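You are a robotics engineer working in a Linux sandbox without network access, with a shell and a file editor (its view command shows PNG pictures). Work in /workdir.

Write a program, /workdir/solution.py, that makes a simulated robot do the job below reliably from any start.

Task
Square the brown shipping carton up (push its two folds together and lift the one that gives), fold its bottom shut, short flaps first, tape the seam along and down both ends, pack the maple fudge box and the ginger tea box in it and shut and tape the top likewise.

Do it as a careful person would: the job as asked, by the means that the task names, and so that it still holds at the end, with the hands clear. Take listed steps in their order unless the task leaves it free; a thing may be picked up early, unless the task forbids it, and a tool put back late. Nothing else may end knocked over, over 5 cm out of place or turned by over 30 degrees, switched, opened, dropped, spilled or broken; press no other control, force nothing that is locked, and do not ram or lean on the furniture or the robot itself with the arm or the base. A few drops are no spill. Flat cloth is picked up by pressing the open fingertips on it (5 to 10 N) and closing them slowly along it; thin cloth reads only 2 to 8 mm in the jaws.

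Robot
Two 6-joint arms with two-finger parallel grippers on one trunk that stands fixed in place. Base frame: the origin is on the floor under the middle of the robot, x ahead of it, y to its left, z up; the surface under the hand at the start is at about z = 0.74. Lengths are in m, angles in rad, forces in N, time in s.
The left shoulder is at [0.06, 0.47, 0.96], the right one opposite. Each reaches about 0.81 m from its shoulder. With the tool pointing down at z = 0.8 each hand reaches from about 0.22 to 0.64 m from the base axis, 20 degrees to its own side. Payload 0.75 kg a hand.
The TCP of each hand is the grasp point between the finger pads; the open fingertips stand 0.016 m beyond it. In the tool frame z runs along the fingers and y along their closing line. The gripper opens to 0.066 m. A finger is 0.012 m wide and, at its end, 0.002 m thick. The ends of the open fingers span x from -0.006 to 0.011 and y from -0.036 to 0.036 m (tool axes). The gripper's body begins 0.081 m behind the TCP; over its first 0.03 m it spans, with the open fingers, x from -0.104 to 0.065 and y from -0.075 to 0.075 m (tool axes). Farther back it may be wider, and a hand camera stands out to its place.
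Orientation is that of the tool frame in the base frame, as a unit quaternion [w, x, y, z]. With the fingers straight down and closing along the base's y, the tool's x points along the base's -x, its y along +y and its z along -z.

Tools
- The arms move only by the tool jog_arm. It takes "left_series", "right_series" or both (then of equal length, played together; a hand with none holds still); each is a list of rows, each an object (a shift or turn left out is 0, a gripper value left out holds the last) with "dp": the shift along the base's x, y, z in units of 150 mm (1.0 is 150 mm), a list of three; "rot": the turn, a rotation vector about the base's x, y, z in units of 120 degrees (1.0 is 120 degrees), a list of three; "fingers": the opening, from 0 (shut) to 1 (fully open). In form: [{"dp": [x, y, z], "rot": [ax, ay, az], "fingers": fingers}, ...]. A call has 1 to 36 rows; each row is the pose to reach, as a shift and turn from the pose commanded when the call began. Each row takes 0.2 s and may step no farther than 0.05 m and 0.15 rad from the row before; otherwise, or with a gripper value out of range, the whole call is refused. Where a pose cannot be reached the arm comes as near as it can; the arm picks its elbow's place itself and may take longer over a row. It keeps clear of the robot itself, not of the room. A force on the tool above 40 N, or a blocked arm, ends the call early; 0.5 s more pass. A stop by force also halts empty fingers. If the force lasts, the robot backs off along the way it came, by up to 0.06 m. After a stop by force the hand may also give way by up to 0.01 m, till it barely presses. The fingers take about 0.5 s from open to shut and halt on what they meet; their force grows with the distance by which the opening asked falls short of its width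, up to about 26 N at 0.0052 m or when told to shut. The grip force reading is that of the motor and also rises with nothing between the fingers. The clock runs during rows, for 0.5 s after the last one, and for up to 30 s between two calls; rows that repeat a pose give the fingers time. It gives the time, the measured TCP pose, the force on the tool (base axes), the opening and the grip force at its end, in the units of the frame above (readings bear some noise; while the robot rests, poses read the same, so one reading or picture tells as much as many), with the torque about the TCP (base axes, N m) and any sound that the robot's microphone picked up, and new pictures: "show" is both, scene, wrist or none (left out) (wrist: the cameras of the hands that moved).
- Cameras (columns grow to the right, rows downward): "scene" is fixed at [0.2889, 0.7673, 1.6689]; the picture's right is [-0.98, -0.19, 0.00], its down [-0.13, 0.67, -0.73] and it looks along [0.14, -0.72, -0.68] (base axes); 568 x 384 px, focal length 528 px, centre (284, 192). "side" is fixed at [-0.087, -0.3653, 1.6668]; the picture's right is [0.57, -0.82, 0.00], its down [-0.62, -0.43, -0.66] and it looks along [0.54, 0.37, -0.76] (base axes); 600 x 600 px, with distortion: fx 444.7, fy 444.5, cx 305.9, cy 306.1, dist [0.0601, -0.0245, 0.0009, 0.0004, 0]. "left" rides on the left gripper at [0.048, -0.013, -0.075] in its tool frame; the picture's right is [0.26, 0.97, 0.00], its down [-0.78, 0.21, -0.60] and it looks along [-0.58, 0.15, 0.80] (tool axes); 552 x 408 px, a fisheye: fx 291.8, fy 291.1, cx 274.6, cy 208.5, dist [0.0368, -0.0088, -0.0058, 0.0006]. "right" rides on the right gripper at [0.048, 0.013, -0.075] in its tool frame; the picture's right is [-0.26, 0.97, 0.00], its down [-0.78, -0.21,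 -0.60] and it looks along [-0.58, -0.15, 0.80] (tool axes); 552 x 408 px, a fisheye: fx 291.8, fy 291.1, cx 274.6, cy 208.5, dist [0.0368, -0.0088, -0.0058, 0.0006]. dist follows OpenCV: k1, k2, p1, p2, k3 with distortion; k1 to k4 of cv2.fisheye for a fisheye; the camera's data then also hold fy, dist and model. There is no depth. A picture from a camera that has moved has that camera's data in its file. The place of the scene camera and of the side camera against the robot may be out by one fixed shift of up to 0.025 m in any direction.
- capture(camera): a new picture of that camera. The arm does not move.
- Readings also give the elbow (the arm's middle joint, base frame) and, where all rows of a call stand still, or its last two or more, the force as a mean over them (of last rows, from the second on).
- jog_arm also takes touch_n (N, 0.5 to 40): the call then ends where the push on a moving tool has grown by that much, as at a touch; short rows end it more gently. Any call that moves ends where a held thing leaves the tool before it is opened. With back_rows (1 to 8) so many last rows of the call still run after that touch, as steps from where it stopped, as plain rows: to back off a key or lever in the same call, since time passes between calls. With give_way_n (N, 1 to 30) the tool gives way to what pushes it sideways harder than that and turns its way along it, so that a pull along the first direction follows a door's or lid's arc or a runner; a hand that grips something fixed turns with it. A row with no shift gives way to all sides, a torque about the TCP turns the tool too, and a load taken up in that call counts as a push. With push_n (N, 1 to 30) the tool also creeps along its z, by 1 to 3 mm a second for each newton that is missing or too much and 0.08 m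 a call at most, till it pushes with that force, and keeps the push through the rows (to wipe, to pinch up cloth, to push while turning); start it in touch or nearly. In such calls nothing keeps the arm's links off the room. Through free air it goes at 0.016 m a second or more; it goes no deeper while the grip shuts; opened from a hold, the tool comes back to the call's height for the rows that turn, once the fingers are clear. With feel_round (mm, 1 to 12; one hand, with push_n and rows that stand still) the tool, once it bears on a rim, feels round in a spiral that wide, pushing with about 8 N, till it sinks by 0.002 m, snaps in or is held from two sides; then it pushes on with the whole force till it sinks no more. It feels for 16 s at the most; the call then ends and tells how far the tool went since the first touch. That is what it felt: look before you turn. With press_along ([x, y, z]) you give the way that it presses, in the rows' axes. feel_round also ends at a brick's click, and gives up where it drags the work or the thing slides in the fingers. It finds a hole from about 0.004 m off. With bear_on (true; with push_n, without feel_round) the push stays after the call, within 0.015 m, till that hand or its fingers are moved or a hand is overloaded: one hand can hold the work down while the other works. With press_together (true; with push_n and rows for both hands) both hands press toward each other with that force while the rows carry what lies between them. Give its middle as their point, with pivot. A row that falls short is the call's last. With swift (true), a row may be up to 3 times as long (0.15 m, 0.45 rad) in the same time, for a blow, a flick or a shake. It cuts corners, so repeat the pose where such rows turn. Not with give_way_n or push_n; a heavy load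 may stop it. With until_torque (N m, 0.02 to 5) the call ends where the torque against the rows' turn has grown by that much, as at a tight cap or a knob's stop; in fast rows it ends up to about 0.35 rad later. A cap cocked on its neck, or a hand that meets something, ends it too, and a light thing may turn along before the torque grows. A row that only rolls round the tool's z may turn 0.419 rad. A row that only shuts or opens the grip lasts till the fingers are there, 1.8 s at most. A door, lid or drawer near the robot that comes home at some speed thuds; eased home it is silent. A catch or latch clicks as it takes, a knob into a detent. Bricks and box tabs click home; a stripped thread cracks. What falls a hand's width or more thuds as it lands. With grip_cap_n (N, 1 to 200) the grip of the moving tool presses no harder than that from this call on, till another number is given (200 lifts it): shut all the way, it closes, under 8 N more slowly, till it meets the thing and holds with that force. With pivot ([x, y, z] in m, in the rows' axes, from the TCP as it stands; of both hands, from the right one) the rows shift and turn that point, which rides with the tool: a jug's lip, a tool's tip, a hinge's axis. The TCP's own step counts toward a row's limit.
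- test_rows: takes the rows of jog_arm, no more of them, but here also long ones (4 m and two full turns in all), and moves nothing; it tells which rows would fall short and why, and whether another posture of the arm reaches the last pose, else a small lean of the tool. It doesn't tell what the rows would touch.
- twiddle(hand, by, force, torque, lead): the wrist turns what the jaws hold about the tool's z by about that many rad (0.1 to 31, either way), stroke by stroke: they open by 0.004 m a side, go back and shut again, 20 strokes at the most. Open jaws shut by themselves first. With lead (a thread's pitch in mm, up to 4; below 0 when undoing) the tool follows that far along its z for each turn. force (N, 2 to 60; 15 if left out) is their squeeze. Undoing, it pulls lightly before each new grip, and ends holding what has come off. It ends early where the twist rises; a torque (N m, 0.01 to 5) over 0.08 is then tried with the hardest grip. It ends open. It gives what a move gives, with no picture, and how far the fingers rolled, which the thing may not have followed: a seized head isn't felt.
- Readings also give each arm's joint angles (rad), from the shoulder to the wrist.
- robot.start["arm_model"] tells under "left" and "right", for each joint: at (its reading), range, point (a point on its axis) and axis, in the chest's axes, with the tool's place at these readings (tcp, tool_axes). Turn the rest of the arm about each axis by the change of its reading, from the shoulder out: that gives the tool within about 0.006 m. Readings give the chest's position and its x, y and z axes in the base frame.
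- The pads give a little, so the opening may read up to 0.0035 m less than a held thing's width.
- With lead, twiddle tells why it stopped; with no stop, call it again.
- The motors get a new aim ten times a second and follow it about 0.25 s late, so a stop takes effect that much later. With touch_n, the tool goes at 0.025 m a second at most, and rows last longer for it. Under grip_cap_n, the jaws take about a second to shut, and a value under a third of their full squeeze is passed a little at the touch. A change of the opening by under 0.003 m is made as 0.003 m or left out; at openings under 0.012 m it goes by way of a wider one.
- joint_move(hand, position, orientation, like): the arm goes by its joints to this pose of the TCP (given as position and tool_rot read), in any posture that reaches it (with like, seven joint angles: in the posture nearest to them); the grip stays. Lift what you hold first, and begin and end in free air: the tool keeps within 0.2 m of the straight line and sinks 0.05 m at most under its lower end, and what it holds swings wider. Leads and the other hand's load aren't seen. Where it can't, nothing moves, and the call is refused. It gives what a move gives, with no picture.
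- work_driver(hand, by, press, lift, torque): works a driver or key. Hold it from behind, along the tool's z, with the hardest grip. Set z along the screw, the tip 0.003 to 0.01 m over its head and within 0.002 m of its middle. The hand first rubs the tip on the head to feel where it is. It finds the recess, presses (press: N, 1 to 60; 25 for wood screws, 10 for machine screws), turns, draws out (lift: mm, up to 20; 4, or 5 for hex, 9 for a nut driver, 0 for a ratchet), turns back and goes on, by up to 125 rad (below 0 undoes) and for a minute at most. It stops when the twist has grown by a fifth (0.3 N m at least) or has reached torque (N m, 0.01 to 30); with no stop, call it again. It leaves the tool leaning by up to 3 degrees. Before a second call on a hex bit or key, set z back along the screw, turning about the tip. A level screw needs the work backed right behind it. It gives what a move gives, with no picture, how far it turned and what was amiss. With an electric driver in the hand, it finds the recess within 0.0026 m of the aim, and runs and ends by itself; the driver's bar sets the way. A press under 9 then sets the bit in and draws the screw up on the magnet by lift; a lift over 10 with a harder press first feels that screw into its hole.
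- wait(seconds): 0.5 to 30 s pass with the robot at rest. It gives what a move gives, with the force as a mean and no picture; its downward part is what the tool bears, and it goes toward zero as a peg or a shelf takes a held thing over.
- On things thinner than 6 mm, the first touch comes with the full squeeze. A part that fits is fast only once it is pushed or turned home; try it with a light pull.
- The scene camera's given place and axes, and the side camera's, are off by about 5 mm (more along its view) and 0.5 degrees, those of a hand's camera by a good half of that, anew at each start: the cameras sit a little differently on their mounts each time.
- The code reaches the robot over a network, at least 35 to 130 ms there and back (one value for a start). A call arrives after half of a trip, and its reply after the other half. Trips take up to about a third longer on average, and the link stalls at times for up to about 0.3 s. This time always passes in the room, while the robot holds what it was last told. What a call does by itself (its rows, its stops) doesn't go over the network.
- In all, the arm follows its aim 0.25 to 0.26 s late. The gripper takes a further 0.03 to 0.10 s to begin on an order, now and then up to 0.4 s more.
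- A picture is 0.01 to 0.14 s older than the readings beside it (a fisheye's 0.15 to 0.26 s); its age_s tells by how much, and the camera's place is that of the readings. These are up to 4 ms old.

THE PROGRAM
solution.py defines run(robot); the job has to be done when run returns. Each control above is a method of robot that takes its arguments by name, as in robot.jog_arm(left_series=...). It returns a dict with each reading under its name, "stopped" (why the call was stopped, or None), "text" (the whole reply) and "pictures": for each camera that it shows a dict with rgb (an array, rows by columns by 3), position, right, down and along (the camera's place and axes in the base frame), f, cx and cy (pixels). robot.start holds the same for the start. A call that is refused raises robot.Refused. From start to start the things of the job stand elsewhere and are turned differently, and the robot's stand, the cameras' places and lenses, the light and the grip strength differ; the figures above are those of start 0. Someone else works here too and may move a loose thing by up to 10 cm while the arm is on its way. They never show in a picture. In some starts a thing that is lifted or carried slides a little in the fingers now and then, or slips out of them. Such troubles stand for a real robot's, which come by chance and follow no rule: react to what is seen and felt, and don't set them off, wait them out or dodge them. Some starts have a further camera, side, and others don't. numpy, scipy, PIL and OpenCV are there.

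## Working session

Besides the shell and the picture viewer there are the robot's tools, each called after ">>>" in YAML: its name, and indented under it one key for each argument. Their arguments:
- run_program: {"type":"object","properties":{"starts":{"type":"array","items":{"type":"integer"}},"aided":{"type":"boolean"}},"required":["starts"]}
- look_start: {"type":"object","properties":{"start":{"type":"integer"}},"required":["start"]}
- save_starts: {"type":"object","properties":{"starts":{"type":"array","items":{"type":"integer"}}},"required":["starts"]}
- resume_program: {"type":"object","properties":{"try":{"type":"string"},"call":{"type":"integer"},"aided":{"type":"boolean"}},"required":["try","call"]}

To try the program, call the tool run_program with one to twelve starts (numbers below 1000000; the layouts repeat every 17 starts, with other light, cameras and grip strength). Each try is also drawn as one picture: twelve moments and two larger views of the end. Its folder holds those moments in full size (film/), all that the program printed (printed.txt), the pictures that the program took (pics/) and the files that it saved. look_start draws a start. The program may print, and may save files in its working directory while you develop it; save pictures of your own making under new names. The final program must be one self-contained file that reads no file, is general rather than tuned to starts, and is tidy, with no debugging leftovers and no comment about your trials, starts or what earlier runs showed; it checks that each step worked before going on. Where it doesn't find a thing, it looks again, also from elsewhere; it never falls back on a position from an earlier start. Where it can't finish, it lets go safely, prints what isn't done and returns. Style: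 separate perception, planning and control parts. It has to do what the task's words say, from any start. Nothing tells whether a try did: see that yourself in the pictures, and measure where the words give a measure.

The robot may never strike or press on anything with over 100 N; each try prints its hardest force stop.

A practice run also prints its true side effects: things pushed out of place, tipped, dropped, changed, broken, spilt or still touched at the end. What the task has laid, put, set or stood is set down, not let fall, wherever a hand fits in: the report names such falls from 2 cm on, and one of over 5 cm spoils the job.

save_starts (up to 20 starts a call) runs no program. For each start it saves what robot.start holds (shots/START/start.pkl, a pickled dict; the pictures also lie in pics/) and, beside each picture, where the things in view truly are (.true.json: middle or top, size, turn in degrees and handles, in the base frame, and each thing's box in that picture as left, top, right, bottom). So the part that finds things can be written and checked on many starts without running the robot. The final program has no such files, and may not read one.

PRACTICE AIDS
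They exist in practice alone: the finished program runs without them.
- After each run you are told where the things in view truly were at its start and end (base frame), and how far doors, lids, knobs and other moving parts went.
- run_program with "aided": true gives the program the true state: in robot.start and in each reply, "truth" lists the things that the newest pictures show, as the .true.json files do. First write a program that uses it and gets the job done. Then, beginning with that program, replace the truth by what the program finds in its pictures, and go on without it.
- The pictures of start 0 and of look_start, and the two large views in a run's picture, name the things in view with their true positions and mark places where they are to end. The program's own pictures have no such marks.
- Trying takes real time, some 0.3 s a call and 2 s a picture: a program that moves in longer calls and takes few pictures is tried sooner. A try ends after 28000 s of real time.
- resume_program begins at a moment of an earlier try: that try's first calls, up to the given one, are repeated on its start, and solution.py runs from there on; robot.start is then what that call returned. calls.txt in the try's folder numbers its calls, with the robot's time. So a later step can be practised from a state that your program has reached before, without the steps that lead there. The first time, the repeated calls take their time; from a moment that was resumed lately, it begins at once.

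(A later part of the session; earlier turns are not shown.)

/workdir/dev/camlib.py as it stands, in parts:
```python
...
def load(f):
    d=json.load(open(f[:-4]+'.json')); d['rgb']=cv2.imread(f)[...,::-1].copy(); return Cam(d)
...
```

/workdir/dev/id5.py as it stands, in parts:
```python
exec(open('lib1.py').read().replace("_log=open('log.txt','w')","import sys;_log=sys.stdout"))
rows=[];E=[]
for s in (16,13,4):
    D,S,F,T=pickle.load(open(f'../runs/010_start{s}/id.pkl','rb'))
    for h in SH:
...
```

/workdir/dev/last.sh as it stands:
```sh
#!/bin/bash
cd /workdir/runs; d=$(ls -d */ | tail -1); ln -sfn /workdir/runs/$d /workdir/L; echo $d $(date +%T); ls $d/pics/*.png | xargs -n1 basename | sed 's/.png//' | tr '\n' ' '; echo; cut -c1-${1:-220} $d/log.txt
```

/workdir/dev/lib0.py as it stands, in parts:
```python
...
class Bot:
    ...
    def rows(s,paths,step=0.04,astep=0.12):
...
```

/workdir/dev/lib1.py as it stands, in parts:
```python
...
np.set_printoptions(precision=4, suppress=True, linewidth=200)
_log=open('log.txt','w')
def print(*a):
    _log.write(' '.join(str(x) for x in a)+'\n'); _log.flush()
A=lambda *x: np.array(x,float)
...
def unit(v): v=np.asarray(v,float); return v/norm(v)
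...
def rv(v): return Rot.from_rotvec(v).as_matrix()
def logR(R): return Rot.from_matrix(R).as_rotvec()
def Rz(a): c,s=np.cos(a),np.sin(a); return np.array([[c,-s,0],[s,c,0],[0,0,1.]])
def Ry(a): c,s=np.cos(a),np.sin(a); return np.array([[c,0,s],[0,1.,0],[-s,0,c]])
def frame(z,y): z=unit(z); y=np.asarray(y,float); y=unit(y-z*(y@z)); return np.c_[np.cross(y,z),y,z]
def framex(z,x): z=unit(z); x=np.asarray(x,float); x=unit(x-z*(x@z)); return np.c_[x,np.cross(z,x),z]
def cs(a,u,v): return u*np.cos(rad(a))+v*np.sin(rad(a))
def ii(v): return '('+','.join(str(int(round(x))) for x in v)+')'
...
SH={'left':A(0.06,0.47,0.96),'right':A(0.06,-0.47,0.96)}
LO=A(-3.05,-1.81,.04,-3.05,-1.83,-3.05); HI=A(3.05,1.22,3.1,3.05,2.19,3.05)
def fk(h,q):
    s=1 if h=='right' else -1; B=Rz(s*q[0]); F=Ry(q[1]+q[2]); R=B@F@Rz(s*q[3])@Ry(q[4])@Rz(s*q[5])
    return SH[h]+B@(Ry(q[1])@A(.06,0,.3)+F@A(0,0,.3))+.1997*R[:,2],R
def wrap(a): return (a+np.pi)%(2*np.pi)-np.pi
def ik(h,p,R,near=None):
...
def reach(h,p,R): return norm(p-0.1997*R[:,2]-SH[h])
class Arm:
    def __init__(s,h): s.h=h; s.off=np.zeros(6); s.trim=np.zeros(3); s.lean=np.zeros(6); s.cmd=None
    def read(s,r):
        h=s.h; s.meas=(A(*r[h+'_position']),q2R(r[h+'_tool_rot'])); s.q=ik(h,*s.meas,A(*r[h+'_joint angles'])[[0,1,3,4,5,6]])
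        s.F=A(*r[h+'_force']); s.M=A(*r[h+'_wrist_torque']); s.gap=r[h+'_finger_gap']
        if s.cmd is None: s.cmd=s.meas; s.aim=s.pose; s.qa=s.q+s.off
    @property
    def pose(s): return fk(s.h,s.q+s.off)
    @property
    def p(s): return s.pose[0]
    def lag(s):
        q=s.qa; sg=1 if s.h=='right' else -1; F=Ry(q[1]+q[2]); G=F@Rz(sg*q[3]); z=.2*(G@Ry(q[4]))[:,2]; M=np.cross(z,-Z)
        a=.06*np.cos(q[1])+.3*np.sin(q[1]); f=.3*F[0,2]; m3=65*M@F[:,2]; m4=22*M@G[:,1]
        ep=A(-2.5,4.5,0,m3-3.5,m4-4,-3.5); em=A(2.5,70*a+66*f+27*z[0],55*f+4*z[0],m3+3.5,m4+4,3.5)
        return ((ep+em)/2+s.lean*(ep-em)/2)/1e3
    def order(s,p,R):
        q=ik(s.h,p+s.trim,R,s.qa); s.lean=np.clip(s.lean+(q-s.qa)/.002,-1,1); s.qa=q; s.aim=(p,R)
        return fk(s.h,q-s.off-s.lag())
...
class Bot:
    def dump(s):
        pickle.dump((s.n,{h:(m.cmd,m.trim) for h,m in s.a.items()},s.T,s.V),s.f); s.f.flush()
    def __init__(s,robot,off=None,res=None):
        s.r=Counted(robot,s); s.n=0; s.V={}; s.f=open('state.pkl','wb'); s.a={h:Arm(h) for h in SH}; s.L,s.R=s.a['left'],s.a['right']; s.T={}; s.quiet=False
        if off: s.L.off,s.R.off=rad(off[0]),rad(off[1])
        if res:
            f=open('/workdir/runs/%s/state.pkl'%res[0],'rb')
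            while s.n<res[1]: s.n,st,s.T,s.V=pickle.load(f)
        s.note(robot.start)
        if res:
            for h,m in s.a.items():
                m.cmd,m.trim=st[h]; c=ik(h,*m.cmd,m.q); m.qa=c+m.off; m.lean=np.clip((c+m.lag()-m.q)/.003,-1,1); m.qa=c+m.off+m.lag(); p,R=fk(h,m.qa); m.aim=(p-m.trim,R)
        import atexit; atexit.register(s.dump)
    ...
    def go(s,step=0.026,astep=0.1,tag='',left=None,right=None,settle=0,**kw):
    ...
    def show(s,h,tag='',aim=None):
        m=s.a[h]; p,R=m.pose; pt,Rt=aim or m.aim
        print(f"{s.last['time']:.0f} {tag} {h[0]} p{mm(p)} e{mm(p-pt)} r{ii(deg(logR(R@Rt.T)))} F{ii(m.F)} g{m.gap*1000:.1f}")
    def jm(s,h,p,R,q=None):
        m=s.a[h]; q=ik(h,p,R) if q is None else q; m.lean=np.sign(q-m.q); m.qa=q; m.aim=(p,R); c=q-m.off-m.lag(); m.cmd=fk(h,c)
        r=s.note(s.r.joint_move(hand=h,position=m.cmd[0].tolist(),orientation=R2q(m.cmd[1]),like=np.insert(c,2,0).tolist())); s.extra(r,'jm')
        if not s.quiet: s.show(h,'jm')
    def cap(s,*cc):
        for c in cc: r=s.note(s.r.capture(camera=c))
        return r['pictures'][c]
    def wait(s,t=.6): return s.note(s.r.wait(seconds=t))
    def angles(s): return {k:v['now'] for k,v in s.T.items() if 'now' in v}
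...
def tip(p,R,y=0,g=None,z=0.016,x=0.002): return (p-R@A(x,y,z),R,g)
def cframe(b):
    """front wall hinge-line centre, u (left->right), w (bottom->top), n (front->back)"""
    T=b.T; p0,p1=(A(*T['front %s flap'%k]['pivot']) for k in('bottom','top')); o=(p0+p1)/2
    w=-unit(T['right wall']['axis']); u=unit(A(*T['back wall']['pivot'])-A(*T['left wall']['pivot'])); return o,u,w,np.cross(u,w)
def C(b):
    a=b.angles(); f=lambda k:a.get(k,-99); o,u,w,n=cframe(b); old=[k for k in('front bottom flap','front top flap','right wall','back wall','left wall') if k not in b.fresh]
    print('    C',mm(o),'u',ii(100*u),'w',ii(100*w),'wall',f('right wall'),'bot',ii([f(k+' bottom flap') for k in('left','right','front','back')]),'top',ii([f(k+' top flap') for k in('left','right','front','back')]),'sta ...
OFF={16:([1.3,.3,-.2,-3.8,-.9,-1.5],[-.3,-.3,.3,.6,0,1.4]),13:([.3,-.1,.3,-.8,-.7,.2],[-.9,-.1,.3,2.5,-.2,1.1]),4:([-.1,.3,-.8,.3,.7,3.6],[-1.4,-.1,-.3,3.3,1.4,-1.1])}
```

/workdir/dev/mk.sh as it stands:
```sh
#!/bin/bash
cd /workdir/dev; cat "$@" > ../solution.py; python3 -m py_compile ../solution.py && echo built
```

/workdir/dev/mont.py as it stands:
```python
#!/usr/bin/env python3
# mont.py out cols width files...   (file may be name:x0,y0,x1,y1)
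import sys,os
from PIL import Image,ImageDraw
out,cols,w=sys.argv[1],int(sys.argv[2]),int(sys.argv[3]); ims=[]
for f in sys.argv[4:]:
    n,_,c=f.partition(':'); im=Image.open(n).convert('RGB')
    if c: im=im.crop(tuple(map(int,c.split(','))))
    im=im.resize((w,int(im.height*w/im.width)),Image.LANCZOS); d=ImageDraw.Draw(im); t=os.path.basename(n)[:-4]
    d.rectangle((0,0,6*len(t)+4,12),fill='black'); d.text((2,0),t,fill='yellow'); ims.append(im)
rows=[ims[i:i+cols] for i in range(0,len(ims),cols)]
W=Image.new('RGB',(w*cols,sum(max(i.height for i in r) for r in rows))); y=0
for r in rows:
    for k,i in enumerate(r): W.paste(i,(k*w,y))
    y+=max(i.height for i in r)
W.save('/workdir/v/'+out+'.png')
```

```bash
/workdir/dev/last.sh
```

```text
016_start13/ 12:38:31
032_right 033_scene 038_right 039_scene 049_scene 
25  r p(550,-363,781) e(15,-40,4) r(-1,-1,-5) F(13,-11,-1) g8.2
    C (422,-124,742) u (48,-88,0) w (88,48,0) wall 10.6 bot (0,0,0,0) top (0,0,0,0) 
26  r p(546,-363,791) e(10,-39,1) r(-1,-1,-3) F(7,-8,-1) g8.6
    C (422,-126,742) u (47,-88,0) w (88,47,0) wall 14.9 bot (0,0,0,0) top (0,0,0,0) 
28  r p(544,-358,809) e(9,-34,2) r(-1,-1,-3) F(9,-8,0) g8.6
    C (422,-126,742) u (47,-88,0) w (88,47,0) wall 22.1 bot (0,0,0,0) top (0,0,0,0) 
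29  r p(541,-349,829) e(8,-29,3) r(-1,-1,-3) F(8,-8,2) g8.8
    C (422,-126,742) u (47,-88,0) w (88,48,0) wall 30.8 bot (0,0,0,0) top (0,0,0,0) 
31  r p(532,-324,862) e(7,-18,6) r(0,-1,-2) F(7,-5,1) g9.5
    C (424,-126,742) u (49,-87,0) w (87,49,0) wall 47.6 bot (0,0,0,0) top (0,0,0,0) 
33  r p(519,-297,884) e(6,-12,5) r(0,0,-1) F(7,-3,2) g9.7
    C (425,-127,742) u (49,-87,-1) w (87,49,0) wall 62.6 bot (0,0,0,0) top (0,0,0,0) 
35  r p(502,-264,898) e(5,-7,4) r(0,0,-1) F(5,-2,3) g9.7
    C (426,-127,743) u (49,-87,-1) w (87,49,0) wall 78.0 bot (0,0,0,0) top (0,0,0,0) 
37  r p(495,-251,901) e(15,-26,3) r(0,-1,-3) F(7,-6,0) g8.8
    C (445,-159,743) u (50,-87,0) w (87,50,0) wall 97.7 bot (0,0,0,0) top (0,0,0,0) 
39  r p(486,-239,895) e(20,-36,-1) r(-1,-2,-3) F(9,-9,-1) g8.6
    C (464,-194,756) u (49,-87,-2) w (87,49,1) wall 120.5 bot (0,0,0,0) top (0,0,0,0) 
41  r p(488,-241,895) e(7,-13,-1) r(0,0,-1) F(-1,-5,0) g9.2
    C (458,-188,752) u (49,-87,-2) w (87,49,-1) wall 116.0 bot (0,0,0,0) top (0,0,0,0) 
43  r p(496,-255,899) e(0,0,3) r(1,0,0) F(-5,-1,3) g10.1
    C (448,-172,742) u (52,-86,0) w (86,51,0) wall 100.6 bot (0,0,0,0) top (0,0,1,0) 
44  r p(515,-289,926) e(-1,1,0) r(0,0,0) F(-4,-1,0) g9.7
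    C (439,-160,742) u (53,-85,0) w (85,53,0) wall 67.1 bot (0,0,0,0) top (0,0,0,0) 
    C (439,-160,742) u (53,-85,0) w (85,53,0) wall 63.0 bot (0,0,0,0) top (0,0,0,0) 
    C (439,-160,742) u (53,-85,0) w (85,53,0) wall 63.0 bot (0,0,0,0) top (0,0,0,0) 
```

```bash
cd /workdir/dev && cat > e12.py <<'E'
def run(robot):
    b=Bot(robot,OFF[13],('016_start13',29))
    c,u,v,_=cframe(b); c[2]=0.74; u=unit(u*A(1,1,0)); v=np.cross(Z,u)
    H=c+0.11*u+.0035*Z; RR=b.R.aim[1]; yr=.0075*np.sign(RR[2,1]); tr=lambda p,g=None:tip(p,RR,yr,g)
    b.go(right=tr(H+.143*cs(80,u,Z)-.008*u),step=.004); C(b)
    p,RL=b.L.aim; b.go(left=[(p-.03*u+.02*Z,RL),(p-.2*u+.12*Z,RL)],step=.02); C(b)
    for a in(95,120,140,152):
        b.go(right=[tr(H+.143*cs(x,u,Z)-.006*u) for x in(a-10,a)],step=.006); C(b)
    b.cap('scene')
    b.go(right=[tr(H+r*cs(x,u,Z)) for x,r in((140,.147),(125,.148),(110,.149),(95,.15),(80,.153),(65,.17),(60,.25))],step=.008); C(b)
    b.wait(3); C(b); b.cap('scene')
E
./mk.sh lib1.py e12.py
```

```text
built
```

>>> resume_program:
  try: "016_start13"
  call: 29
  aided: true

```text
start 13: the program ran to its end; ended at 62 s after 11 calls; force stops 0; side effects: none; picture: runs/017_start13/film.png
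truly, at the start (base frame, m): maple fudge box middle [0.535, 0.144, 0.78], turned -147.0 degrees; brown shipping carton inside top [0.386, -0.143, 0.818], turned -59.0 degrees; ginger tea box middle [0.471, 0.242, 0.779], turned -147.0 degrees; brown shipping carton left bottom flap middle [0.334, -0.134, 0.748], turned to 0.0 degrees (shut 90.0, open 0.0); brown shipping carton front bottom flap middle [0.348, -0.166, 0.742], turned to 0.0 degrees (shut 90.0, open 0.0); brown shipping carton left wall middle [0.407, -0.09, 0.748], turned to 2.0 degrees (shut 90.0, open 0.0); brown shipping carton left top flap middle [0.48, -0.047, 0.748], turned to 0.0 degrees (shut 90.0, open 0.0); brown shipping carton back bottom flap middle [0.425, -0.295, 0.751], turned to 0.0 degrees (shut 90.0, open 0.0); brown shipping carton front top flap middle [0.501, -0.075, 0.742], turned to 0.0 degrees (shut 90.0, open 0.0); brown shipping carton back wall middle [0.502, -0.249, 0.751], turned to 178.0 degrees (shut 90.0, open 0.0); brown shipping carton right bottom flap middle [0.447, -0.323, 0.744], turned to -0.0 degrees (shut 90.0, open 0.0)
truly, at the end (base frame, m): brown shipping carton middle [0.386, -0.061, 0.742], turned -59.0 degrees; maple fudge box middle [0.535, 0.144, 0.78], turned -147.0 degrees; brown shipping carton inside top [0.347, -0.083, 0.818], turned -59.0 degrees; ginger tea box middle [0.471, 0.242, 0.779], turned -147.0 degrees; brown shipping carton left wall middle [0.365, -0.025, 0.774], turned to 22.1 degrees (shut 90.0, open 0.0); brown shipping carton left top flap middle [0.438, 0.018, 0.774], turned to 0.0 degrees (shut 90.0, open 0.0); brown shipping carton left bottom flap middle [0.292, -0.068, 0.774], turned to 0.0 degrees (shut 90.0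, open 0.0); brown shipping carton right wall middle [0.478, -0.216, 0.77], turned to 22.1 degrees (shut 90.0, open 0.0); brown shipping carton back wall middle [0.457, -0.18, 0.802], turned to 157.9 degrees (shut 90.0, open 0.0); brown shipping carton right bottom flap middle [0.405, -0.259, 0.77], turned to -0.1 degrees (shut 90.0, open 0.0); brown shipping carton right top flap middle [0.551, -0.172, 0.77], turned to -0.1 degrees (shut 90.0, open 0.0); brown shipping carton back bottom flap middle [0.38, -0.225, 0.802], turned to 0.0 degrees (shut 90.0, open 0.0); brown shipping carton back top flap middle [0.533, -0.135, 0.802], turned to 0.0 degrees (shut 90.0, open 0.0); treat tray middle [0.501, 0.196, 0.745], turned -147.0 degrees; brown shipping carton front top flap middle [0.462, -0.015, 0.742], turned to 0.0 degrees (shut 90.0, open 0.0); brown shipping carton front bottom flap middle [0.309, -0.106, 0.742], turned to 0.1 degrees (shut 90.0, open 0.0)
truly, parts that move: brown shipping carton left bottom flap turns from 90 (shut) to 0 (open) degrees: 0 at the start, 0 to 0 on the way, 0 at the end; brown shipping carton front bottom flap turns from 90 (shut) to 0 (open) degrees: 0 at the start, 0 to 0.2 on the way, 0.1 at the end; brown shipping carton left wall turns from 90 (shut) to 0 (open) degrees: 2 at the start, 2 to 78.9 on the way, 22.1 at the end; brown shipping carton left top flap turns from 90 (shut) to 0 (open) degrees: 0 at the start, 0 to 0 on the way, 0 at the end; brown shipping carton back bottom flap turns from 90 (shut) to 0 (open) degrees: 0 at the start, 0 to 0 on the way, 0 at the end; brown shipping carton front top flap turns from 90 (shut) to 0 (open) degrees: 0 at the start, 0 to 0 on the way, 0 at the end; brown shipping carton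 back wall turns from 90 (shut) to 0 (open) degrees: 178 at the start, 101.1 to 178 on the way, 157.9 at the end; brown shipping carton right bottom flap turns from 90 (shut) to 0 (open) degrees: -0 at the start, -0.1 to -0 on the way, -0.1 at the end
```

```bash
/workdir/dev/last.sh; cd /workdir; tail -2 L/calls.txt; python3 dev/mont.py a 2 568 L/pics/*.png
```

```text
017_start13/ 12:39:51
046_scene 052_scene 
36  r p(501,-262,898) e(6,-10,7) r(0,-1,-1) F(6,-2,5) g9.7
    C (426,-127,743) u (49,-87,-1) w (87,50,0) wall 78.9 bot (0,0,0,0) top (0,0,0,0) 
39  l p(266,150,873) e(0,0,0) r(0,0,0) F(1,-2,-1) g0.0
    C (386,-62,742) u (51,-86,0) w (86,51,0) wall 26.2 bot (0,0,0,0) top (0,0,0,0) 
41  r p(477,-221,894) e(0,1,1) r(0,0,0) F(5,1,-1) g9.7
    C (386,-62,742) u (51,-86,0) w (86,51,0) wall 26.2 bot (0,0,0,0) top (0,0,0,0) 
44  r p(448,-169,876) e(-1,1,1) r(0,0,0) F(1,0,1) g9.7
    C (386,-62,742) u (51,-86,0) w (86,51,0) wall 26.2 bot (0,0,0,0) top (0,0,0,0) 
47  r p(430,-136,846) e(0,1,3) r(0,0,0) F(0,0,0) g9.7
    C (386,-62,742) u (51,-86,0) w (86,51,0) wall 26.2 bot (0,0,0,0) top (0,0,0,0) 
49  r p(421,-122,820) e(0,0,2) r(0,0,0) F(2,0,2) g9.7
    C (386,-60,742) u (51,-86,0) w (86,51,0) wall 22.2 bot (0,0,0,0) top (0,0,0,0) 
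58  r p(548,-345,968) e(-1,1,1) r(0,0,0) F(-6,0,-1) g9.7
    C (386,-60,742) u (51,-86,0) w (86,51,0) wall 22.1 bot (0,0,0,0) top (0,0,0,0) 
    C (386,-60,742) u (51,-86,0) w (86,51,0) wall 22.1 bot (0,0,0,0) top (0,0,0,0) 
39 62.0 s wait
40 62.1 s capture
```

View /workdir/v/a.png

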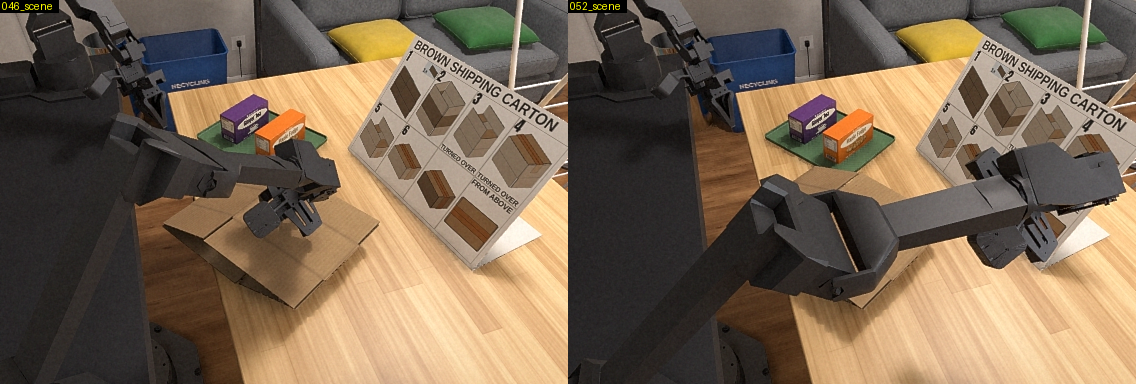

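```bash
cd /workdir/dev && cat > e12.py <<'E'
def run(robot):
    b=Bot(robot,OFF[13],('016_start13',30))
    c,u,v,_=cframe(b); c[2]=0.74; u=unit(u*A(1,1,0)); v=np.cross(Z,u)
    H=c+0.11*u+.0035*Z; RR=b.R.aim[1]; yr=.0075*np.sign(RR[2,1]); tr=lambda p,g=None:tip(p,RR,yr,g)
    p,RL=b.L.aim
    b.go(right=tr(H+.138*cs(100,u,Z)-.03*u),left=(p-.015*u+.003*Z,RL),step=.004); C(b)
    b.go(left=[(p-.06*u+.01*Z,RL),(p-.22*u+.1*Z,RL)],step=.01); C(b)
    H=cframe(b)[0]+.11*u+.0018*Z
    for a in(125,140,150):
        b.go(right=[tr(H+.141*cs(x,u,Z)-.003*u) for x in(a-7,a)],step=.006); C(b)
    b.cap('scene')
    b.go(right=[tr(H+r*cs(x,u,Z)) for x,r in((140,.147),(125,.148),(110,.149),(95,.15),(80,.153),(65,.17),(60,.25))],step=.008); C(b)
    b.wait(3); C(b); b.cap('scene')
E
./mk.sh lib1.py e12.py
```

```text
built
```

>>> resume_program:
  try: "016_start13"
  call: 30
  aided: true

```text
start 13: the program ran to its end; ended at 63 s after 10 calls; force stops 0; side effects: none; picture: runs/018_start13/film.png
truly, at the start (base frame, m): maple fudge box middle [0.535, 0.144, 0.78], turned -147.0 degrees; brown shipping carton inside top [0.386, -0.143, 0.818], turned -59.0 degrees; ginger tea box middle [0.471, 0.242, 0.779], turned -147.0 degrees; brown shipping carton left bottom flap middle [0.334, -0.134, 0.748], turned to 0.0 degrees (shut 90.0, open 0.0); brown shipping carton front bottom flap middle [0.348, -0.166, 0.742], turned to 0.0 degrees (shut 90.0, open 0.0); brown shipping carton left wall middle [0.407, -0.09, 0.748], turned to 2.0 degrees (shut 90.0, open 0.0); brown shipping carton left top flap middle [0.48, -0.047, 0.748], turned to 0.0 degrees (shut 90.0, open 0.0); brown shipping carton back bottom flap middle [0.425, -0.295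, 0.751], turned to 0.0 degrees (shut 90.0, open 0.0); brown shipping carton front top flap middle [0.501, -0.075, 0.742], turned to 0.0 degrees (shut 90.0, open 0.0); brown shipping carton back wall middle [0.502, -0.249, 0.751], turned to 178.0 degrees (shut 90.0, open 0.0); brown shipping carton right bottom flap middle [0.447, -0.323, 0.744], turned to -0.0 degrees (shut 90.0, open 0.0)
truly, at the end (base frame, m): brown shipping carton middle [0.451, -0.166, 0.742], turned -62.0 degrees; maple fudge box middle [0.535, 0.144, 0.78], turned -147.0 degrees; ginger tea box middle [0.471, 0.242, 0.779], turned -147.0 degrees; brown shipping carton right wall middle [0.504, -0.267, 0.819], turned to 87.8 degrees (shut 90.0, open 0.0); brown shipping carton right top flap middle [0.579, -0.228, 0.818], turned to -0.0 degrees (shut 90.0, open 0.0); brown shipping carton right bottom flap middle [0.429, -0.307, 0.818], turned to -0.0 degrees (shut 90.0, open 0.0); brown shipping carton back wall middle [0.454, -0.17, 0.895], turned to 92.2 degrees (shut 90.0, open 0.0); brown shipping carton back top flap middle [0.532, -0.129, 0.895], turned to 0.0 degrees (shut 90.0, open 0.0); brown shipping carton back bottom flap middle [0.375, -0.212, 0.895], turned to 0.0 degrees (shut 90.0, open 0.0); treat tray middle [0.501, 0.196, 0.745], turned -147.0 degrees; red tape gun middle [0.491, -0.559, 0.769], turned -16.0 degrees; brown shipping carton left wall middle [0.4, -0.069, 0.819], turned to 87.8 degrees (shut 90.0, open 0.0); brown shipping carton left bottom flap middle [0.325, -0.108, 0.819], turned to -0.0 degrees (shut 90.0, open 0.0); brown shipping carton left top flap middle [0.476, -0.03, 0.819], turned to -0.0 degrees (shut 90.0, open 0.0); brown shipping carton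 front top flap middle [0.53, -0.124, 0.742], turned to 0.1 degrees (shut 90.0, open 0.0); brown shipping carton front bottom flap middle [0.372, -0.207, 0.742], turned to 0.4 degrees (shut 90.0, open 0.0)
truly, parts that move: brown shipping carton left bottom flap turns from 90 (shut) to 0 (open) degrees: 0 at the start, 0 to 0 on the way, -0 at the end; brown shipping carton front bottom flap turns from 90 (shut) to 0 (open) degrees: 0 at the start, 0 to 0.4 on the way, 0.4 at the end; brown shipping carton left wall turns from 90 (shut) to 0 (open) degrees: 2 at the start, 2 to 135 on the way, 87.8 at the end; brown shipping carton left top flap turns from 90 (shut) to 0 (open) degrees: 0 at the start, 0 to 0 on the way, -0 at the end; brown shipping carton back bottom flap turns from 90 (shut) to 0 (open) degrees: 0 at the start, 0 to 0 on the way, 0 at the end; brown shipping carton front top flap turns from 90 (shut) to 0 (open) degrees: 0 at the start, 0 to 0.1 on the way, 0.1 at the end; brown shipping carton back wall turns from 90 (shut) to 0 (open) degrees: 178 at the start, 45 to 178 on the way, 92.2 at the end; brown shipping carton right bottom flap turns from 90 (shut) to 0 (open) degrees: -0 at the start, -0 to -0 on the way, -0 at the end
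```

```bash
/workdir/dev/last.sh; cd /workdir; tail -1 L/calls.txt; python3 dev/mont.py a 2 568 L/pics/*.png
```

```text
018_start13/ 12:41:03
048_scene 054_scene 
39  l p(357,-11,755) e(-1,0,-1) r(0,0,0) F(2,-2,-2) g0.0
39  r p(484,-230,891) e(5,-8,4) r(0,0,-1) F(1,-2,4) g9.9
    C (451,-170,747) u (50,-87,-5) w (87,50,0) wall 114.1 bot (0,0,0,0) top (0,0,0,0) 
44  l p(256,167,854) e(0,0,1) r(0,0,0) F(1,-2,-1) g0.0
    C (448,-166,742) u (51,-86,0) w (86,51,0) wall 113.2 bot (0,0,0,0) top (0,0,0,0) 
46  r p(469,-202,876) e(2,2,9) r(1,0,0) F(-2,-1,14) g10.1
    C (450,-166,742) u (50,-86,0) w (86,50,0) wall 123.6 bot (0,0,0,0) top (0,0,0,0) 
48  r p(461,-182,859) e(7,-2,17) r(1,-1,-1) F(-2,-6,19) g10.3
    C (454,-164,742) u (48,-88,0) w (88,48,0) wall 135.0 bot (0,0,0,0) top (0,0,0,0) 
50  r p(466,-173,858) e(19,-5,37) r(3,-2,-3) F(-4,-11,35) g10.3
    C (458,-154,742) u (48,-88,0) w (88,48,0) wall 135.0 bot (0,0,0,0) top (0,0,0,0) 
59  r p(570,-384,968) e(-1,1,0) r(0,0,0) F(-7,0,-1) g9.7
    C (455,-160,742) u (46,-89,0) w (89,46,0) wall 87.8 bot (0,0,0,0) top (0,0,0,0) stale1
    C (455,-160,742) u (46,-89,0) w (89,46,0) wall 87.8 bot (0,0,0,0) top (0,0,0,0) stale1
40 62.8 s capture
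```

```bash
cd /workdir/dev
cat > e13.py <<'E'
def run(robot):
    b=Bot(robot,OFF[13],('018_start13',40)); b.cap('scene','side')
    c,u,w,_=cframe(b); c[2]=0.74; u=unit(u*A(1,1,0)); w=np.cross(Z,u)
    RL=frame(cs(60,u,-Z),w); top=c-.098*u+.157*Z
    b.go(left=[tip(top-.1*u+.06*Z,RL,g=1),tip(top+.03*Z,RL)]); b.go(left=tip(top-.004*Z,RL),step=.005); C(b)
    h=c+.11*u-.047*w+.055*Z
    def P(f,r=.045):
        R=frame(cs(12,cs(min(90,30+f*.6),-u,w),-Z),Z); return tip(h+r*cs(f,-w,-u),R,g=0)
    p,R,g=P(-30,.06); print(ik('right',p,R),ik('right',*P(90)[:2]))
    b.jm('right',p+.06*u+.1*Z,R); b.go(right=(p,R,0))
    for f in(20,50,80,95,110,125):
        b.go(right=[P(f-15),P(f)],step=.005); C(b)
    b.cap('scene','right')
    b.go(right=[P(f) for f in(100,70,40,10,-20)],step=.008); C(b); b.wait(3); C(b); b.cap('right')
E
./mk.sh lib1.py e13.py
```

```text
built
```

>>> resume_program:
  try: "018_start13"
  call: 40
  aided: true

```text
start 13: the program ran to its end; ended at 90 s after 17 calls; force stops 0; side effects: parcel back is still touched; parcel back bottom is still touched; parcel right bottom is still touched; picture: runs/019_start13/film.png
truly, at the start (base frame, m): maple fudge box middle [0.535, 0.144, 0.78], turned -147.0 degrees; brown shipping carton inside top [0.386, -0.143, 0.818], turned -59.0 degrees; ginger tea box middle [0.471, 0.242, 0.779], turned -147.0 degrees; brown shipping carton left bottom flap middle [0.334, -0.134, 0.748], turned to 0.0 degrees (shut 90.0, open 0.0); brown shipping carton front bottom flap middle [0.348, -0.166, 0.742], turned to 0.0 degrees (shut 90.0, open 0.0); brown shipping carton left wall middle [0.407, -0.09, 0.748], turned to 2.0 degrees (shut 90.0, open 0.0); brown shipping carton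 left top flap middle [0.48, -0.047, 0.748], turned to 0.0 degrees (shut 90.0, open 0.0); brown shipping carton back bottom flap middle [0.425, -0.295, 0.751], turned to 0.0 degrees (shut 90.0, open 0.0); brown shipping carton front top flap middle [0.501, -0.075, 0.742], turned to 0.0 degrees (shut 90.0, open 0.0); brown shipping carton back wall middle [0.502, -0.249, 0.751], turned to 178.0 degrees (shut 90.0, open 0.0); brown shipping carton right bottom flap middle [0.447, -0.323, 0.744], turned to -0.0 degrees (shut 90.0, open 0.0)
truly, at the end (base frame, m): brown shipping carton middle [0.434, -0.108, 0.745], turned -70.0 degrees; maple fudge box middle [0.535, 0.144, 0.78], turned -147.0 degrees; ginger tea box middle [0.471, 0.242, 0.779], turned -147.0 degrees; brown shipping carton right bottom flap middle [0.399, -0.257, 0.823], turned to 9.0 degrees (shut 90.0, open 0.0); brown shipping carton right wall middle [0.48, -0.233, 0.822], turned to 71.5 degrees (shut 90.0, open 0.0); brown shipping carton back wall middle [0.449, -0.148, 0.892], turned to 108.5 degrees (shut 90.0, open 0.0); brown shipping carton left wall middle [0.403, -0.023, 0.816], turned to 71.5 degrees (shut 90.0, open 0.0); brown shipping carton back bottom flap middle [0.365, -0.179, 0.893], turned to -0.4 degrees (shut 90.0, open 0.0); brown shipping carton left bottom flap middle [0.323, -0.053, 0.816], turned to -0.0 degrees (shut 90.0, open 0.0); brown shipping carton back top flap middle [0.532, -0.117, 0.892], turned to 0.0 degrees (shut 90.0, open 0.0); brown shipping carton right top flap middle [0.559, -0.204, 0.822], turned to -0.0 degrees (shut 90.0, open 0.0); brown shipping carton left top flap middle [0.483, 0.002, 0.815], turned to 6.6 degrees (shut 90.0, open 0.0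); brown shipping carton front bottom flap middle [0.35, -0.139, 0.745], turned to 0.4 degrees (shut 90.0, open 0.0); brown shipping carton front top flap middle [0.517, -0.077, 0.745], turned to 0.1 degrees (shut 90.0, open 0.0); red tape gun middle [0.491, -0.559, 0.769], turned -16.0 degrees; treat tray middle [0.501, 0.196, 0.745], turned -147.0 degrees
truly, parts that move: brown shipping carton left bottom flap turns from 90 (shut) to 0 (open) degrees: 0 at the start, 0 to 0 on the way, -0 at the end; brown shipping carton front bottom flap turns from 90 (shut) to 0 (open) degrees: 0 at the start, 0 to 0.4 on the way, 0.4 at the end; brown shipping carton left wall turns from 90 (shut) to 0 (open) degrees: 2 at the start, 2 to 135 on the way, 71.5 at the end; brown shipping carton left top flap turns from 90 (shut) to 0 (open) degrees: 0 at the start, 0 to 6.6 on the way, 6.6 at the end; brown shipping carton back bottom flap turns from 90 (shut) to 0 (open) degrees: 0 at the start, -0.4 to 0.6 on the way, -0.4 at the end; brown shipping carton front top flap turns from 90 (shut) to 0 (open) degrees: 0 at the start, 0 to 0.1 on the way, 0.1 at the end; brown shipping carton back wall turns from 90 (shut) to 0 (open) degrees: 178 at the start, 45 to 178 on the way, 108.5 at the end; brown shipping carton right bottom flap turns from 90 (shut) to 0 (open) degrees: -0 at the start, -0 to 9 on the way, 9 at the end
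```

```bash
/workdir/dev/last.sh; cd /workdir; tail -1 L/calls.txt; python3 dev/mont.py a 3 480 $(ls L/pics/*.png | tail -3)
```

```text
019_start13/ 12:43:54
055_scene 056_scene 057_side 071_scene 072_right 075_right 
68  l p(403,-72,942) e(0,1,0) r(0,0,0) F(-3,4,0) g65.9
70  l p(403,-76,916) e(1,-2,8) r(-1,0,0) F(0,-1,6) g65.9
    C (451,-165,742) u (46,-89,0) w (89,46,0) wall 86.7 bot (0,0,0,0) top (0,0,0,0) 
[-0.1582  0.9164  1.6715  1.0962  1.6087 -1.0722] [ 0.48    0.7469  2.4509  3.036   1.4173 -1.5769]
73 jm r p(464,-403,898) e(1,0,-1) r(0,0,0) F(3,-1,-2) g9.7
75  r p(434,-351,801) e(-1,-1,3) r(0,0,0) F(1,-1,1) g0.0
78  r p(415,-308,799) e(1,-1,0) r(0,0,0) F(2,-1,-4) g0.0
    C (437,-136,742) u (45,-89,0) w (89,45,0) wall 75.2 bot (0,2,0,0) top (0,0,0,0) 
80  r p(414,-283,800) e(2,-1,2) r(0,0,0) F(2,0,-3) g0.0
    C (428,-121,742) u (36,-93,0) w (93,36,0) wall 72.6 bot (0,2,0,0) top (0,0,0,0) 
81  r p(427,-269,801) e(5,-8,2) r(1,0,-1) F(0,-5,-2) g0.0
    C (430,-111,742) u (34,-94,0) w (94,34,0) wall 72.4 bot (0,7,0,0) top (4,0,0,0) 
83  r p(435,-273,798) e(4,-20,-1) r(2,2,-2) F(-3,-11,2) g0.0
    C (432,-109,742) u (34,-94,0) w (94,34,0) wall 72.7 bot (0,6,0,1) top (5,0,0,0) 
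  !  right hand out of reach, : row 3 (row 3: joint 4 at its end ; short by 0.004 m and 0.035 rad)
84  r p(437,-271,797) e(-5,-22,-2) r(1,2,1) F(-2,-10,-2) g0.0
    C (432,-109,742) u (34,-94,0) w (94,34,0) wall 72.8 bot (0,7,0,0) top (5,0,0,0) 
  !  right hand out of reach, : row 2 (row 2: joint 4 at its end ; short by 0.007 m and 0.0 rad)
85  r p(440,-269,803) e(-13,-19,4) r(2,2,1) F(-2,-13,-3) g0.0
    C (433,-108,744) u (34,-94,2) w (94,34,0) wall 71.5 bot (0,8,0,0) top (6,0,0,0) 
  !  right hand out of reach, : row 1 (row 1: joint 4 at its end ; short by 0.006 m and 0.017 rad)
86  r p(442,-268,804) e(7,65,5) r(1,2,-71) F(-2,-13,-4) g0.0
    C (434,-108,745) u (35,-94,3) w (94,34,0) wall 71.5 bot (0,9,0,0) top (6,0,0,0) 
    C (434,-108,745) u (35,-94,3) w (94,35,0) wall 71.5 bot (0,9,0,0) top (7,0,0,0) 
57 89.5 s capture
```

View /workdir/v/a.png

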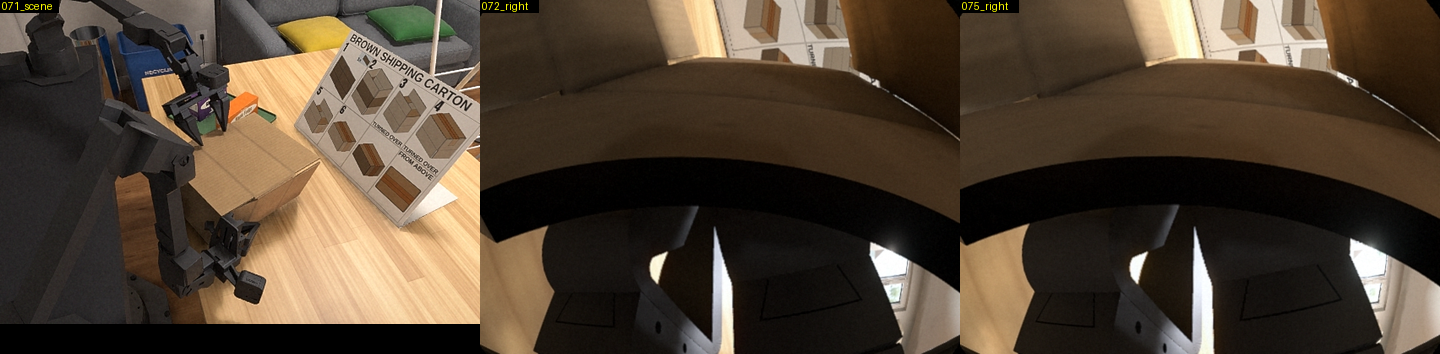

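```bash
cd /workdir/dev && cat > id6.py <<'E'
exec(open('lib1.py').read().replace("_log=open('log.txt','w')","import sys;_log=sys.stdout"))
def jac(h,q):
    p,R=fk(h,q); J=[]
    for j in range(6):
        p2,R2=fk(h,q+1e-5*np.eye(6)[j]); J.append(np.r_[p2-p,logR(R2@R.T)]/1e-5)
    return np.array(J).T
for s in (16,13,4):
    D,S,F,T=pickle.load(open(f'../runs/010_start{s}/id.pkl','rb')); rows=[]
    for h in SH:
        for P,r in D:
            q=A(*r[h+'_joint angles'])[[0,1,3,4,5,6]]; c=ik(h,*P[h]); tau=jac(h,q).T@np.r_[r[h+'_force'],r[h+'_wrist_torque']]
            J=jac(h,q); rows.append((q-c,tau,J[2],np.sin(q[1])))
    e,t,g,a=map(np.array,zip(*rows))
    for j in range(6):
        Xf=np.c_[t[:,j],g[:,j],np.ones(len(e)),a]; k=np.linalg.lstsq(Xf,e[:,j],rcond=1e-4)[0]; print(s,j,'k %.0f'%(1/k[0]),(k[1:]*1e3).round(1),'res %.1f of %.1f'%(1e3*(e[:,j]-Xf@k).std(),1e3*e[:,j].std()),'tau sd %.2f'%t[:,j].std())
E
python3 id6.py
```

```text
16 0 k 300 [ 0.   0.3 -1.9] res 3.8 of 3.9 tau sd 0.25
16 1 k -668 [-18.3   7.1  -1.2] res 9.8 of 9.8 tau sd 0.31
16 2 k 104 [-9.5  3.6  0.8] res 4.3 of 9.2 tau sd 0.84
16 3 k 429 [-68.8  -0.8   1.5] res 4.3 of 5.8 tau sd 0.11
16 4 k -220 [-39.5  -0.6   1.9] res 4.7 of 5.4 tau sd 0.49
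16 5 k -12 [ 0.  -0.1 -0.4] res 5.4 of 5.7 tau sd 0.02
13 0 k 447 [-0.   0.  -3.1] res 4.2 of 4.3 tau sd 0.25
13 1 k 340 [-15.    7.7  -2. ] res 10.0 of 10.1 tau sd 0.30
13 2 k 100 [-19.    0.2   1.1] res 4.2 of 9.4 tau sd 0.83
13 3 k 133 [-78.2  -0.8   1.8] res 4.3 of 6.3 tau sd 0.11
13 4 k -229 [-29.2  -0.    1.2] res 4.5 of 5.1 tau sd 0.50
13 5 k -27 [-0.  -0.5 -2.8] res 5.3 of 5.5 tau sd 0.02
4 0 k 579 [ 0.   0.3 -3.4] res 3.5 of 3.7 tau sd 0.26
4 1 k -730 [-12.9   9.1  -0.9] res 10.2 of 10.2 tau sd 0.29
4 2 k 113 [-16.3   1.5   1.9] res 4.6 of 8.9 tau sd 0.84
4 3 k 677 [-76.2  -1.2   1.7] res 3.8 of 5.7 tau sd 0.11
4 4 k -288 [-37.4  -0.3   0.7] res 5.0 of 5.5 tau sd 0.50
4 5 k 98 [ 0.   0.2 -3.8] res 5.6 of 5.7 tau sd 0.02
```

```bash
cd /workdir/dev && python3 - <<'E'
s=open('lib1.py').read()
s=s.replace("class Arm:\n",'''def jac(h,q):
    s=1 if h=='right' else -1; B=Rz(s*q[0]); F=B@Ry(q[1]+q[2]); G=F@Rz(s*q[3]); z=(G@Ry(q[4]))[:,2]
    e=B@Ry(q[1])@A(.06,0,.3); w=e+.3*F[:,2]; p=w+.1997*z; ax=np.array([s*Z,B[:,1],B[:,1],s*F[:,2],G[:,1],s*z])
    return np.c_[np.cross(ax,p-np.array([0*Z,0*Z,e,w,w,w])),ax].T
def branch(h,poses,near=None):
    """start joints of the wrist posture that follows the poses best, and the margin it keeps"""
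    q0=ik(h,*poses[0][:2]); best=[]
    for q in(q0,A(*q0[:3],wrap(q0[3]+np.pi),-q0[4],wrap(q0[5]+np.pi))):
        Q=[q]
        for a,c in zip(poses,poses[1:]):
            t=logR(c[1]@a[1].T); n=int(max(norm(t)/.1,norm(c[0]-a[0])/.02))+1
            for j in range(1,n+1): Q.append(ik(h,a[0]+(c[0]-a[0])*j/n,rv(t*j/n)@a[1],Q[-1]))
        Q=np.array(Q); m=min((Q-LO).min(),(HI-Q).min(),abs(Q[:,4]).min()-.1)
        if len(Q)>1 and abs(np.diff(Q,axis=0)).max()>1: m=-1
        best.append((min(m,.25)-(0 if near is None else .01*norm(q-near)),m,q))
    _,m,q=max(best,key=lambda x:x[0]); return q,m
SIG=A(.25,.3,.84,.11,.5,.1)
class Arm:
''')
s=s.replace("        if s.cmd is None:","        J=jac(h,s.q); s.tau=J.T@np.r_[s.F,s.M]; s.f=np.linalg.lstsq(J[:3].T/SIG[:,None],s.tau/SIG,rcond=None)[0]\n        if s.cmd is None:")
s=s.replace("F{ii(m.F)}","f{ii(m.f)}")
s=s.replace("{h:(m.cmd,m.trim) for","{h:(m.cmd,m.trim,m.q,m.tau,m.lag()) for").replace("m.cmd,m.trim=st[h];","m.cmd,m.trim=st[h][:2];")
s=s.replace("    def cap(s",'''    def enter(s,h,poses):
        q,m=branch(h,poses,s.a[h].q); print('  enter',h[0],ii(deg(q)),'margin %.2f'%m); s.a[h].trim=np.zeros(3); s.jm(h,*poses[0][:2],q)
    def cap(s''')
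open('lib1.py','w').write(s)
E
cat > st.py <<'E'
TZ=.74
def flatv(v): return unit(v*A(1,1,0))
def up(P,d): return (P[0]+d,*P[1:])
def grip(P,g): return (P[0],P[1],g)
def look(b):
    old=b.fresh=set()
    for c in('scene','side'):
        try: b.cap(c)
        except Exception: pass
def move_tray(b,d):
    t=b.T['treat tray']; c=A(*t['centre']); u=cs(t['yaw'],X,Y); v=np.cross(Z,u); e=unit(d)
    k=min(.103/abs(e@u),.133/abs(e@v)); a,bb=k*e@u,k*e@v
    if abs(bb)>.09: p=c+np.clip(a,-.07,.07)*u+.133*np.sign(bb)*v; n=v
    else: p=c+.103*np.sign(a)*u; n=u
    p[2]=.742; R=frame(-Z,n*np.sign(n[1]))
    b.jm('left',*tip(p+.1*Z,R)[:2]); b.go(left=[tip(p+.05*Z,R,g=.4),tip(p+.002*Z,R)],step=.015)
    b.go(left=[tip(p+.002*Z,R,g=0)]*3); b.go(left=tip(p+d+.002*Z,R),step=.01); p=p+d
    b.go(left=[tip(p+.003*Z,R,g=.4)]*2+[tip(p+.15*Z,R)],step=.02)
def square(b):
    c,u,v,_=cframe(b); c[2]=TZ; u=flatv(u); v=np.cross(Z,u)
    Lf=c-.11*u; H=c+.11*u+.0035*Z; Rf=c+.26*u
    RL=framex(cs(44,u,-Z),-v); RR=framex(cs(50,-u,-Z),-v)
    yl=.0025*np.sign(RL[2,1]); yr=.0075*np.sign(RR[2,1])
    tl=lambda p,g=None:tip(p,RL,yl,g); tr=lambda p,g=None:tip(p,RR,yr,g)
    b.enter('left',[tl(Lf-.015*u+.12*Z),tl(Lf)]); b.enter('right',[tr(Rf+.015*u+.12*Z),tr(Rf),tr(c+.12*Z)])
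    b.go(left=tl(Lf-.012*u+.015*Z,0),right=tr(Rf+.012*u+.02*Z,.15),step=.015,settle=2)
    b.go(left=tl(Lf-.012*u+.002*Z),right=tr(Rf+.012*u+.0086*Z),step=.003)
    b.go(left=tl(Lf+.002*Z),right=tr(Rf+.009*Z),step=.003)
    for a,d in((3,30),(5,45),(10,45),(20,36),(45,20),(70,12),(98,10)):
        b.go(left=tl(Lf+d*2e-4*u+.002*Z),right=[tr(H+(.15-x*7e-5)*cs(x,u,Z)-d*u/1e3) for x in([a-12,a] if a>40 else [a])],step=.005); C(b)
        if a-b.angles()['right wall']>22: return
    b.go(left=tl(Lf-.015*u+.004*Z),right=tr(H+.141*cs(108,u,Z)-.006*u),step=.004); C(b)
    b.go(left=[tl(Lf-.05*u+.02*Z),tl(Lf-.16*u+.15*Z)],step=.015); C(b)
    H=cframe(b)[0]+.11*u+.0018*Z
    b.go(right=[tr(H+.146*cs(x,u,Z)-.003*u) for x in(118,128,136)],step=.006); C(b)
    b.go(right=[tr(H+r*cs(x,u,Z)) for x,r in((125,.149),(110,.15),(95,.152),(80,.158),(70,.2))],step=.008); look(b); C(b)
def quarter(b,m,u,m2,ang,off=np.zeros(3),lift=.045,sq=.012):
    """m: carton centre, u: level long axis (left->right), turn by ang about -u, centre goes to m2"""
    f=np.cross(Z,u); P={}
    for h,s in(('left',1),('right',-1)):
        t=rv(u*rad(ang/2))@Z; R=framex(cs(40,s*u,-t),t)
        def pose(k,d,R=R,s=s):
            Q=rv(-u*rad(ang*k)); return tip(m+(m2-m)*k+lift*Z*np.sin(np.pi*k)+Q@(off-s*u*(.1135+d)),Q@R,g=1,x=.008)
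        P[h]=[up(pose(0,.05),.12*Z),pose(0,.03),pose(0,.005),pose(0,-sq)]+[up(pose(k,-sq),.012*Z) for k in np.linspace(0,1,7)]+[pose(1,-sq),pose(1,.01),pose(1,.04),up(pose(1,.06),.12*Z)]
        b.enter(h,P[h])
    S=lambda i,j:{h:P[h][i:j] for h in P}
    b.go(**S(1,3),step=.02,settle=2); b.go(**S(3,4),step=.004); C(b)
    b.go(**S(4,8),step=.008); C(b); b.cap('scene'); b.go(**S(8,11),step=.008); C(b); b.go(**S(11,13),step=.004); C(b); b.go(**S(13,15),step=.02); look(b); C(b)
def centre(b): o,u,w,n=cframe(b); return (o+A(*b.T['back wall']['centre']))/2,flatv(u)
E
cat > e14.py <<'E'
def run(robot):
    b=Bot(robot,OFF[4])
    b.jm('left',A(0.33,0.15,0.98),frame(-Z,Y)); b.cap('left'); b.quiet=True
    move_tray(b,A(0,.19,0)); b.quiet=False; look(b); print(b.T['treat tray'])
    square(b); print('calls',b.n)
    m,u=centre(b); quarter(b,m,u,A(m[0]-.02,m[1],TZ+.1255),90); print('calls',b.n)
E
./mk.sh lib1.py st.py e14.py
```

```text
built
```

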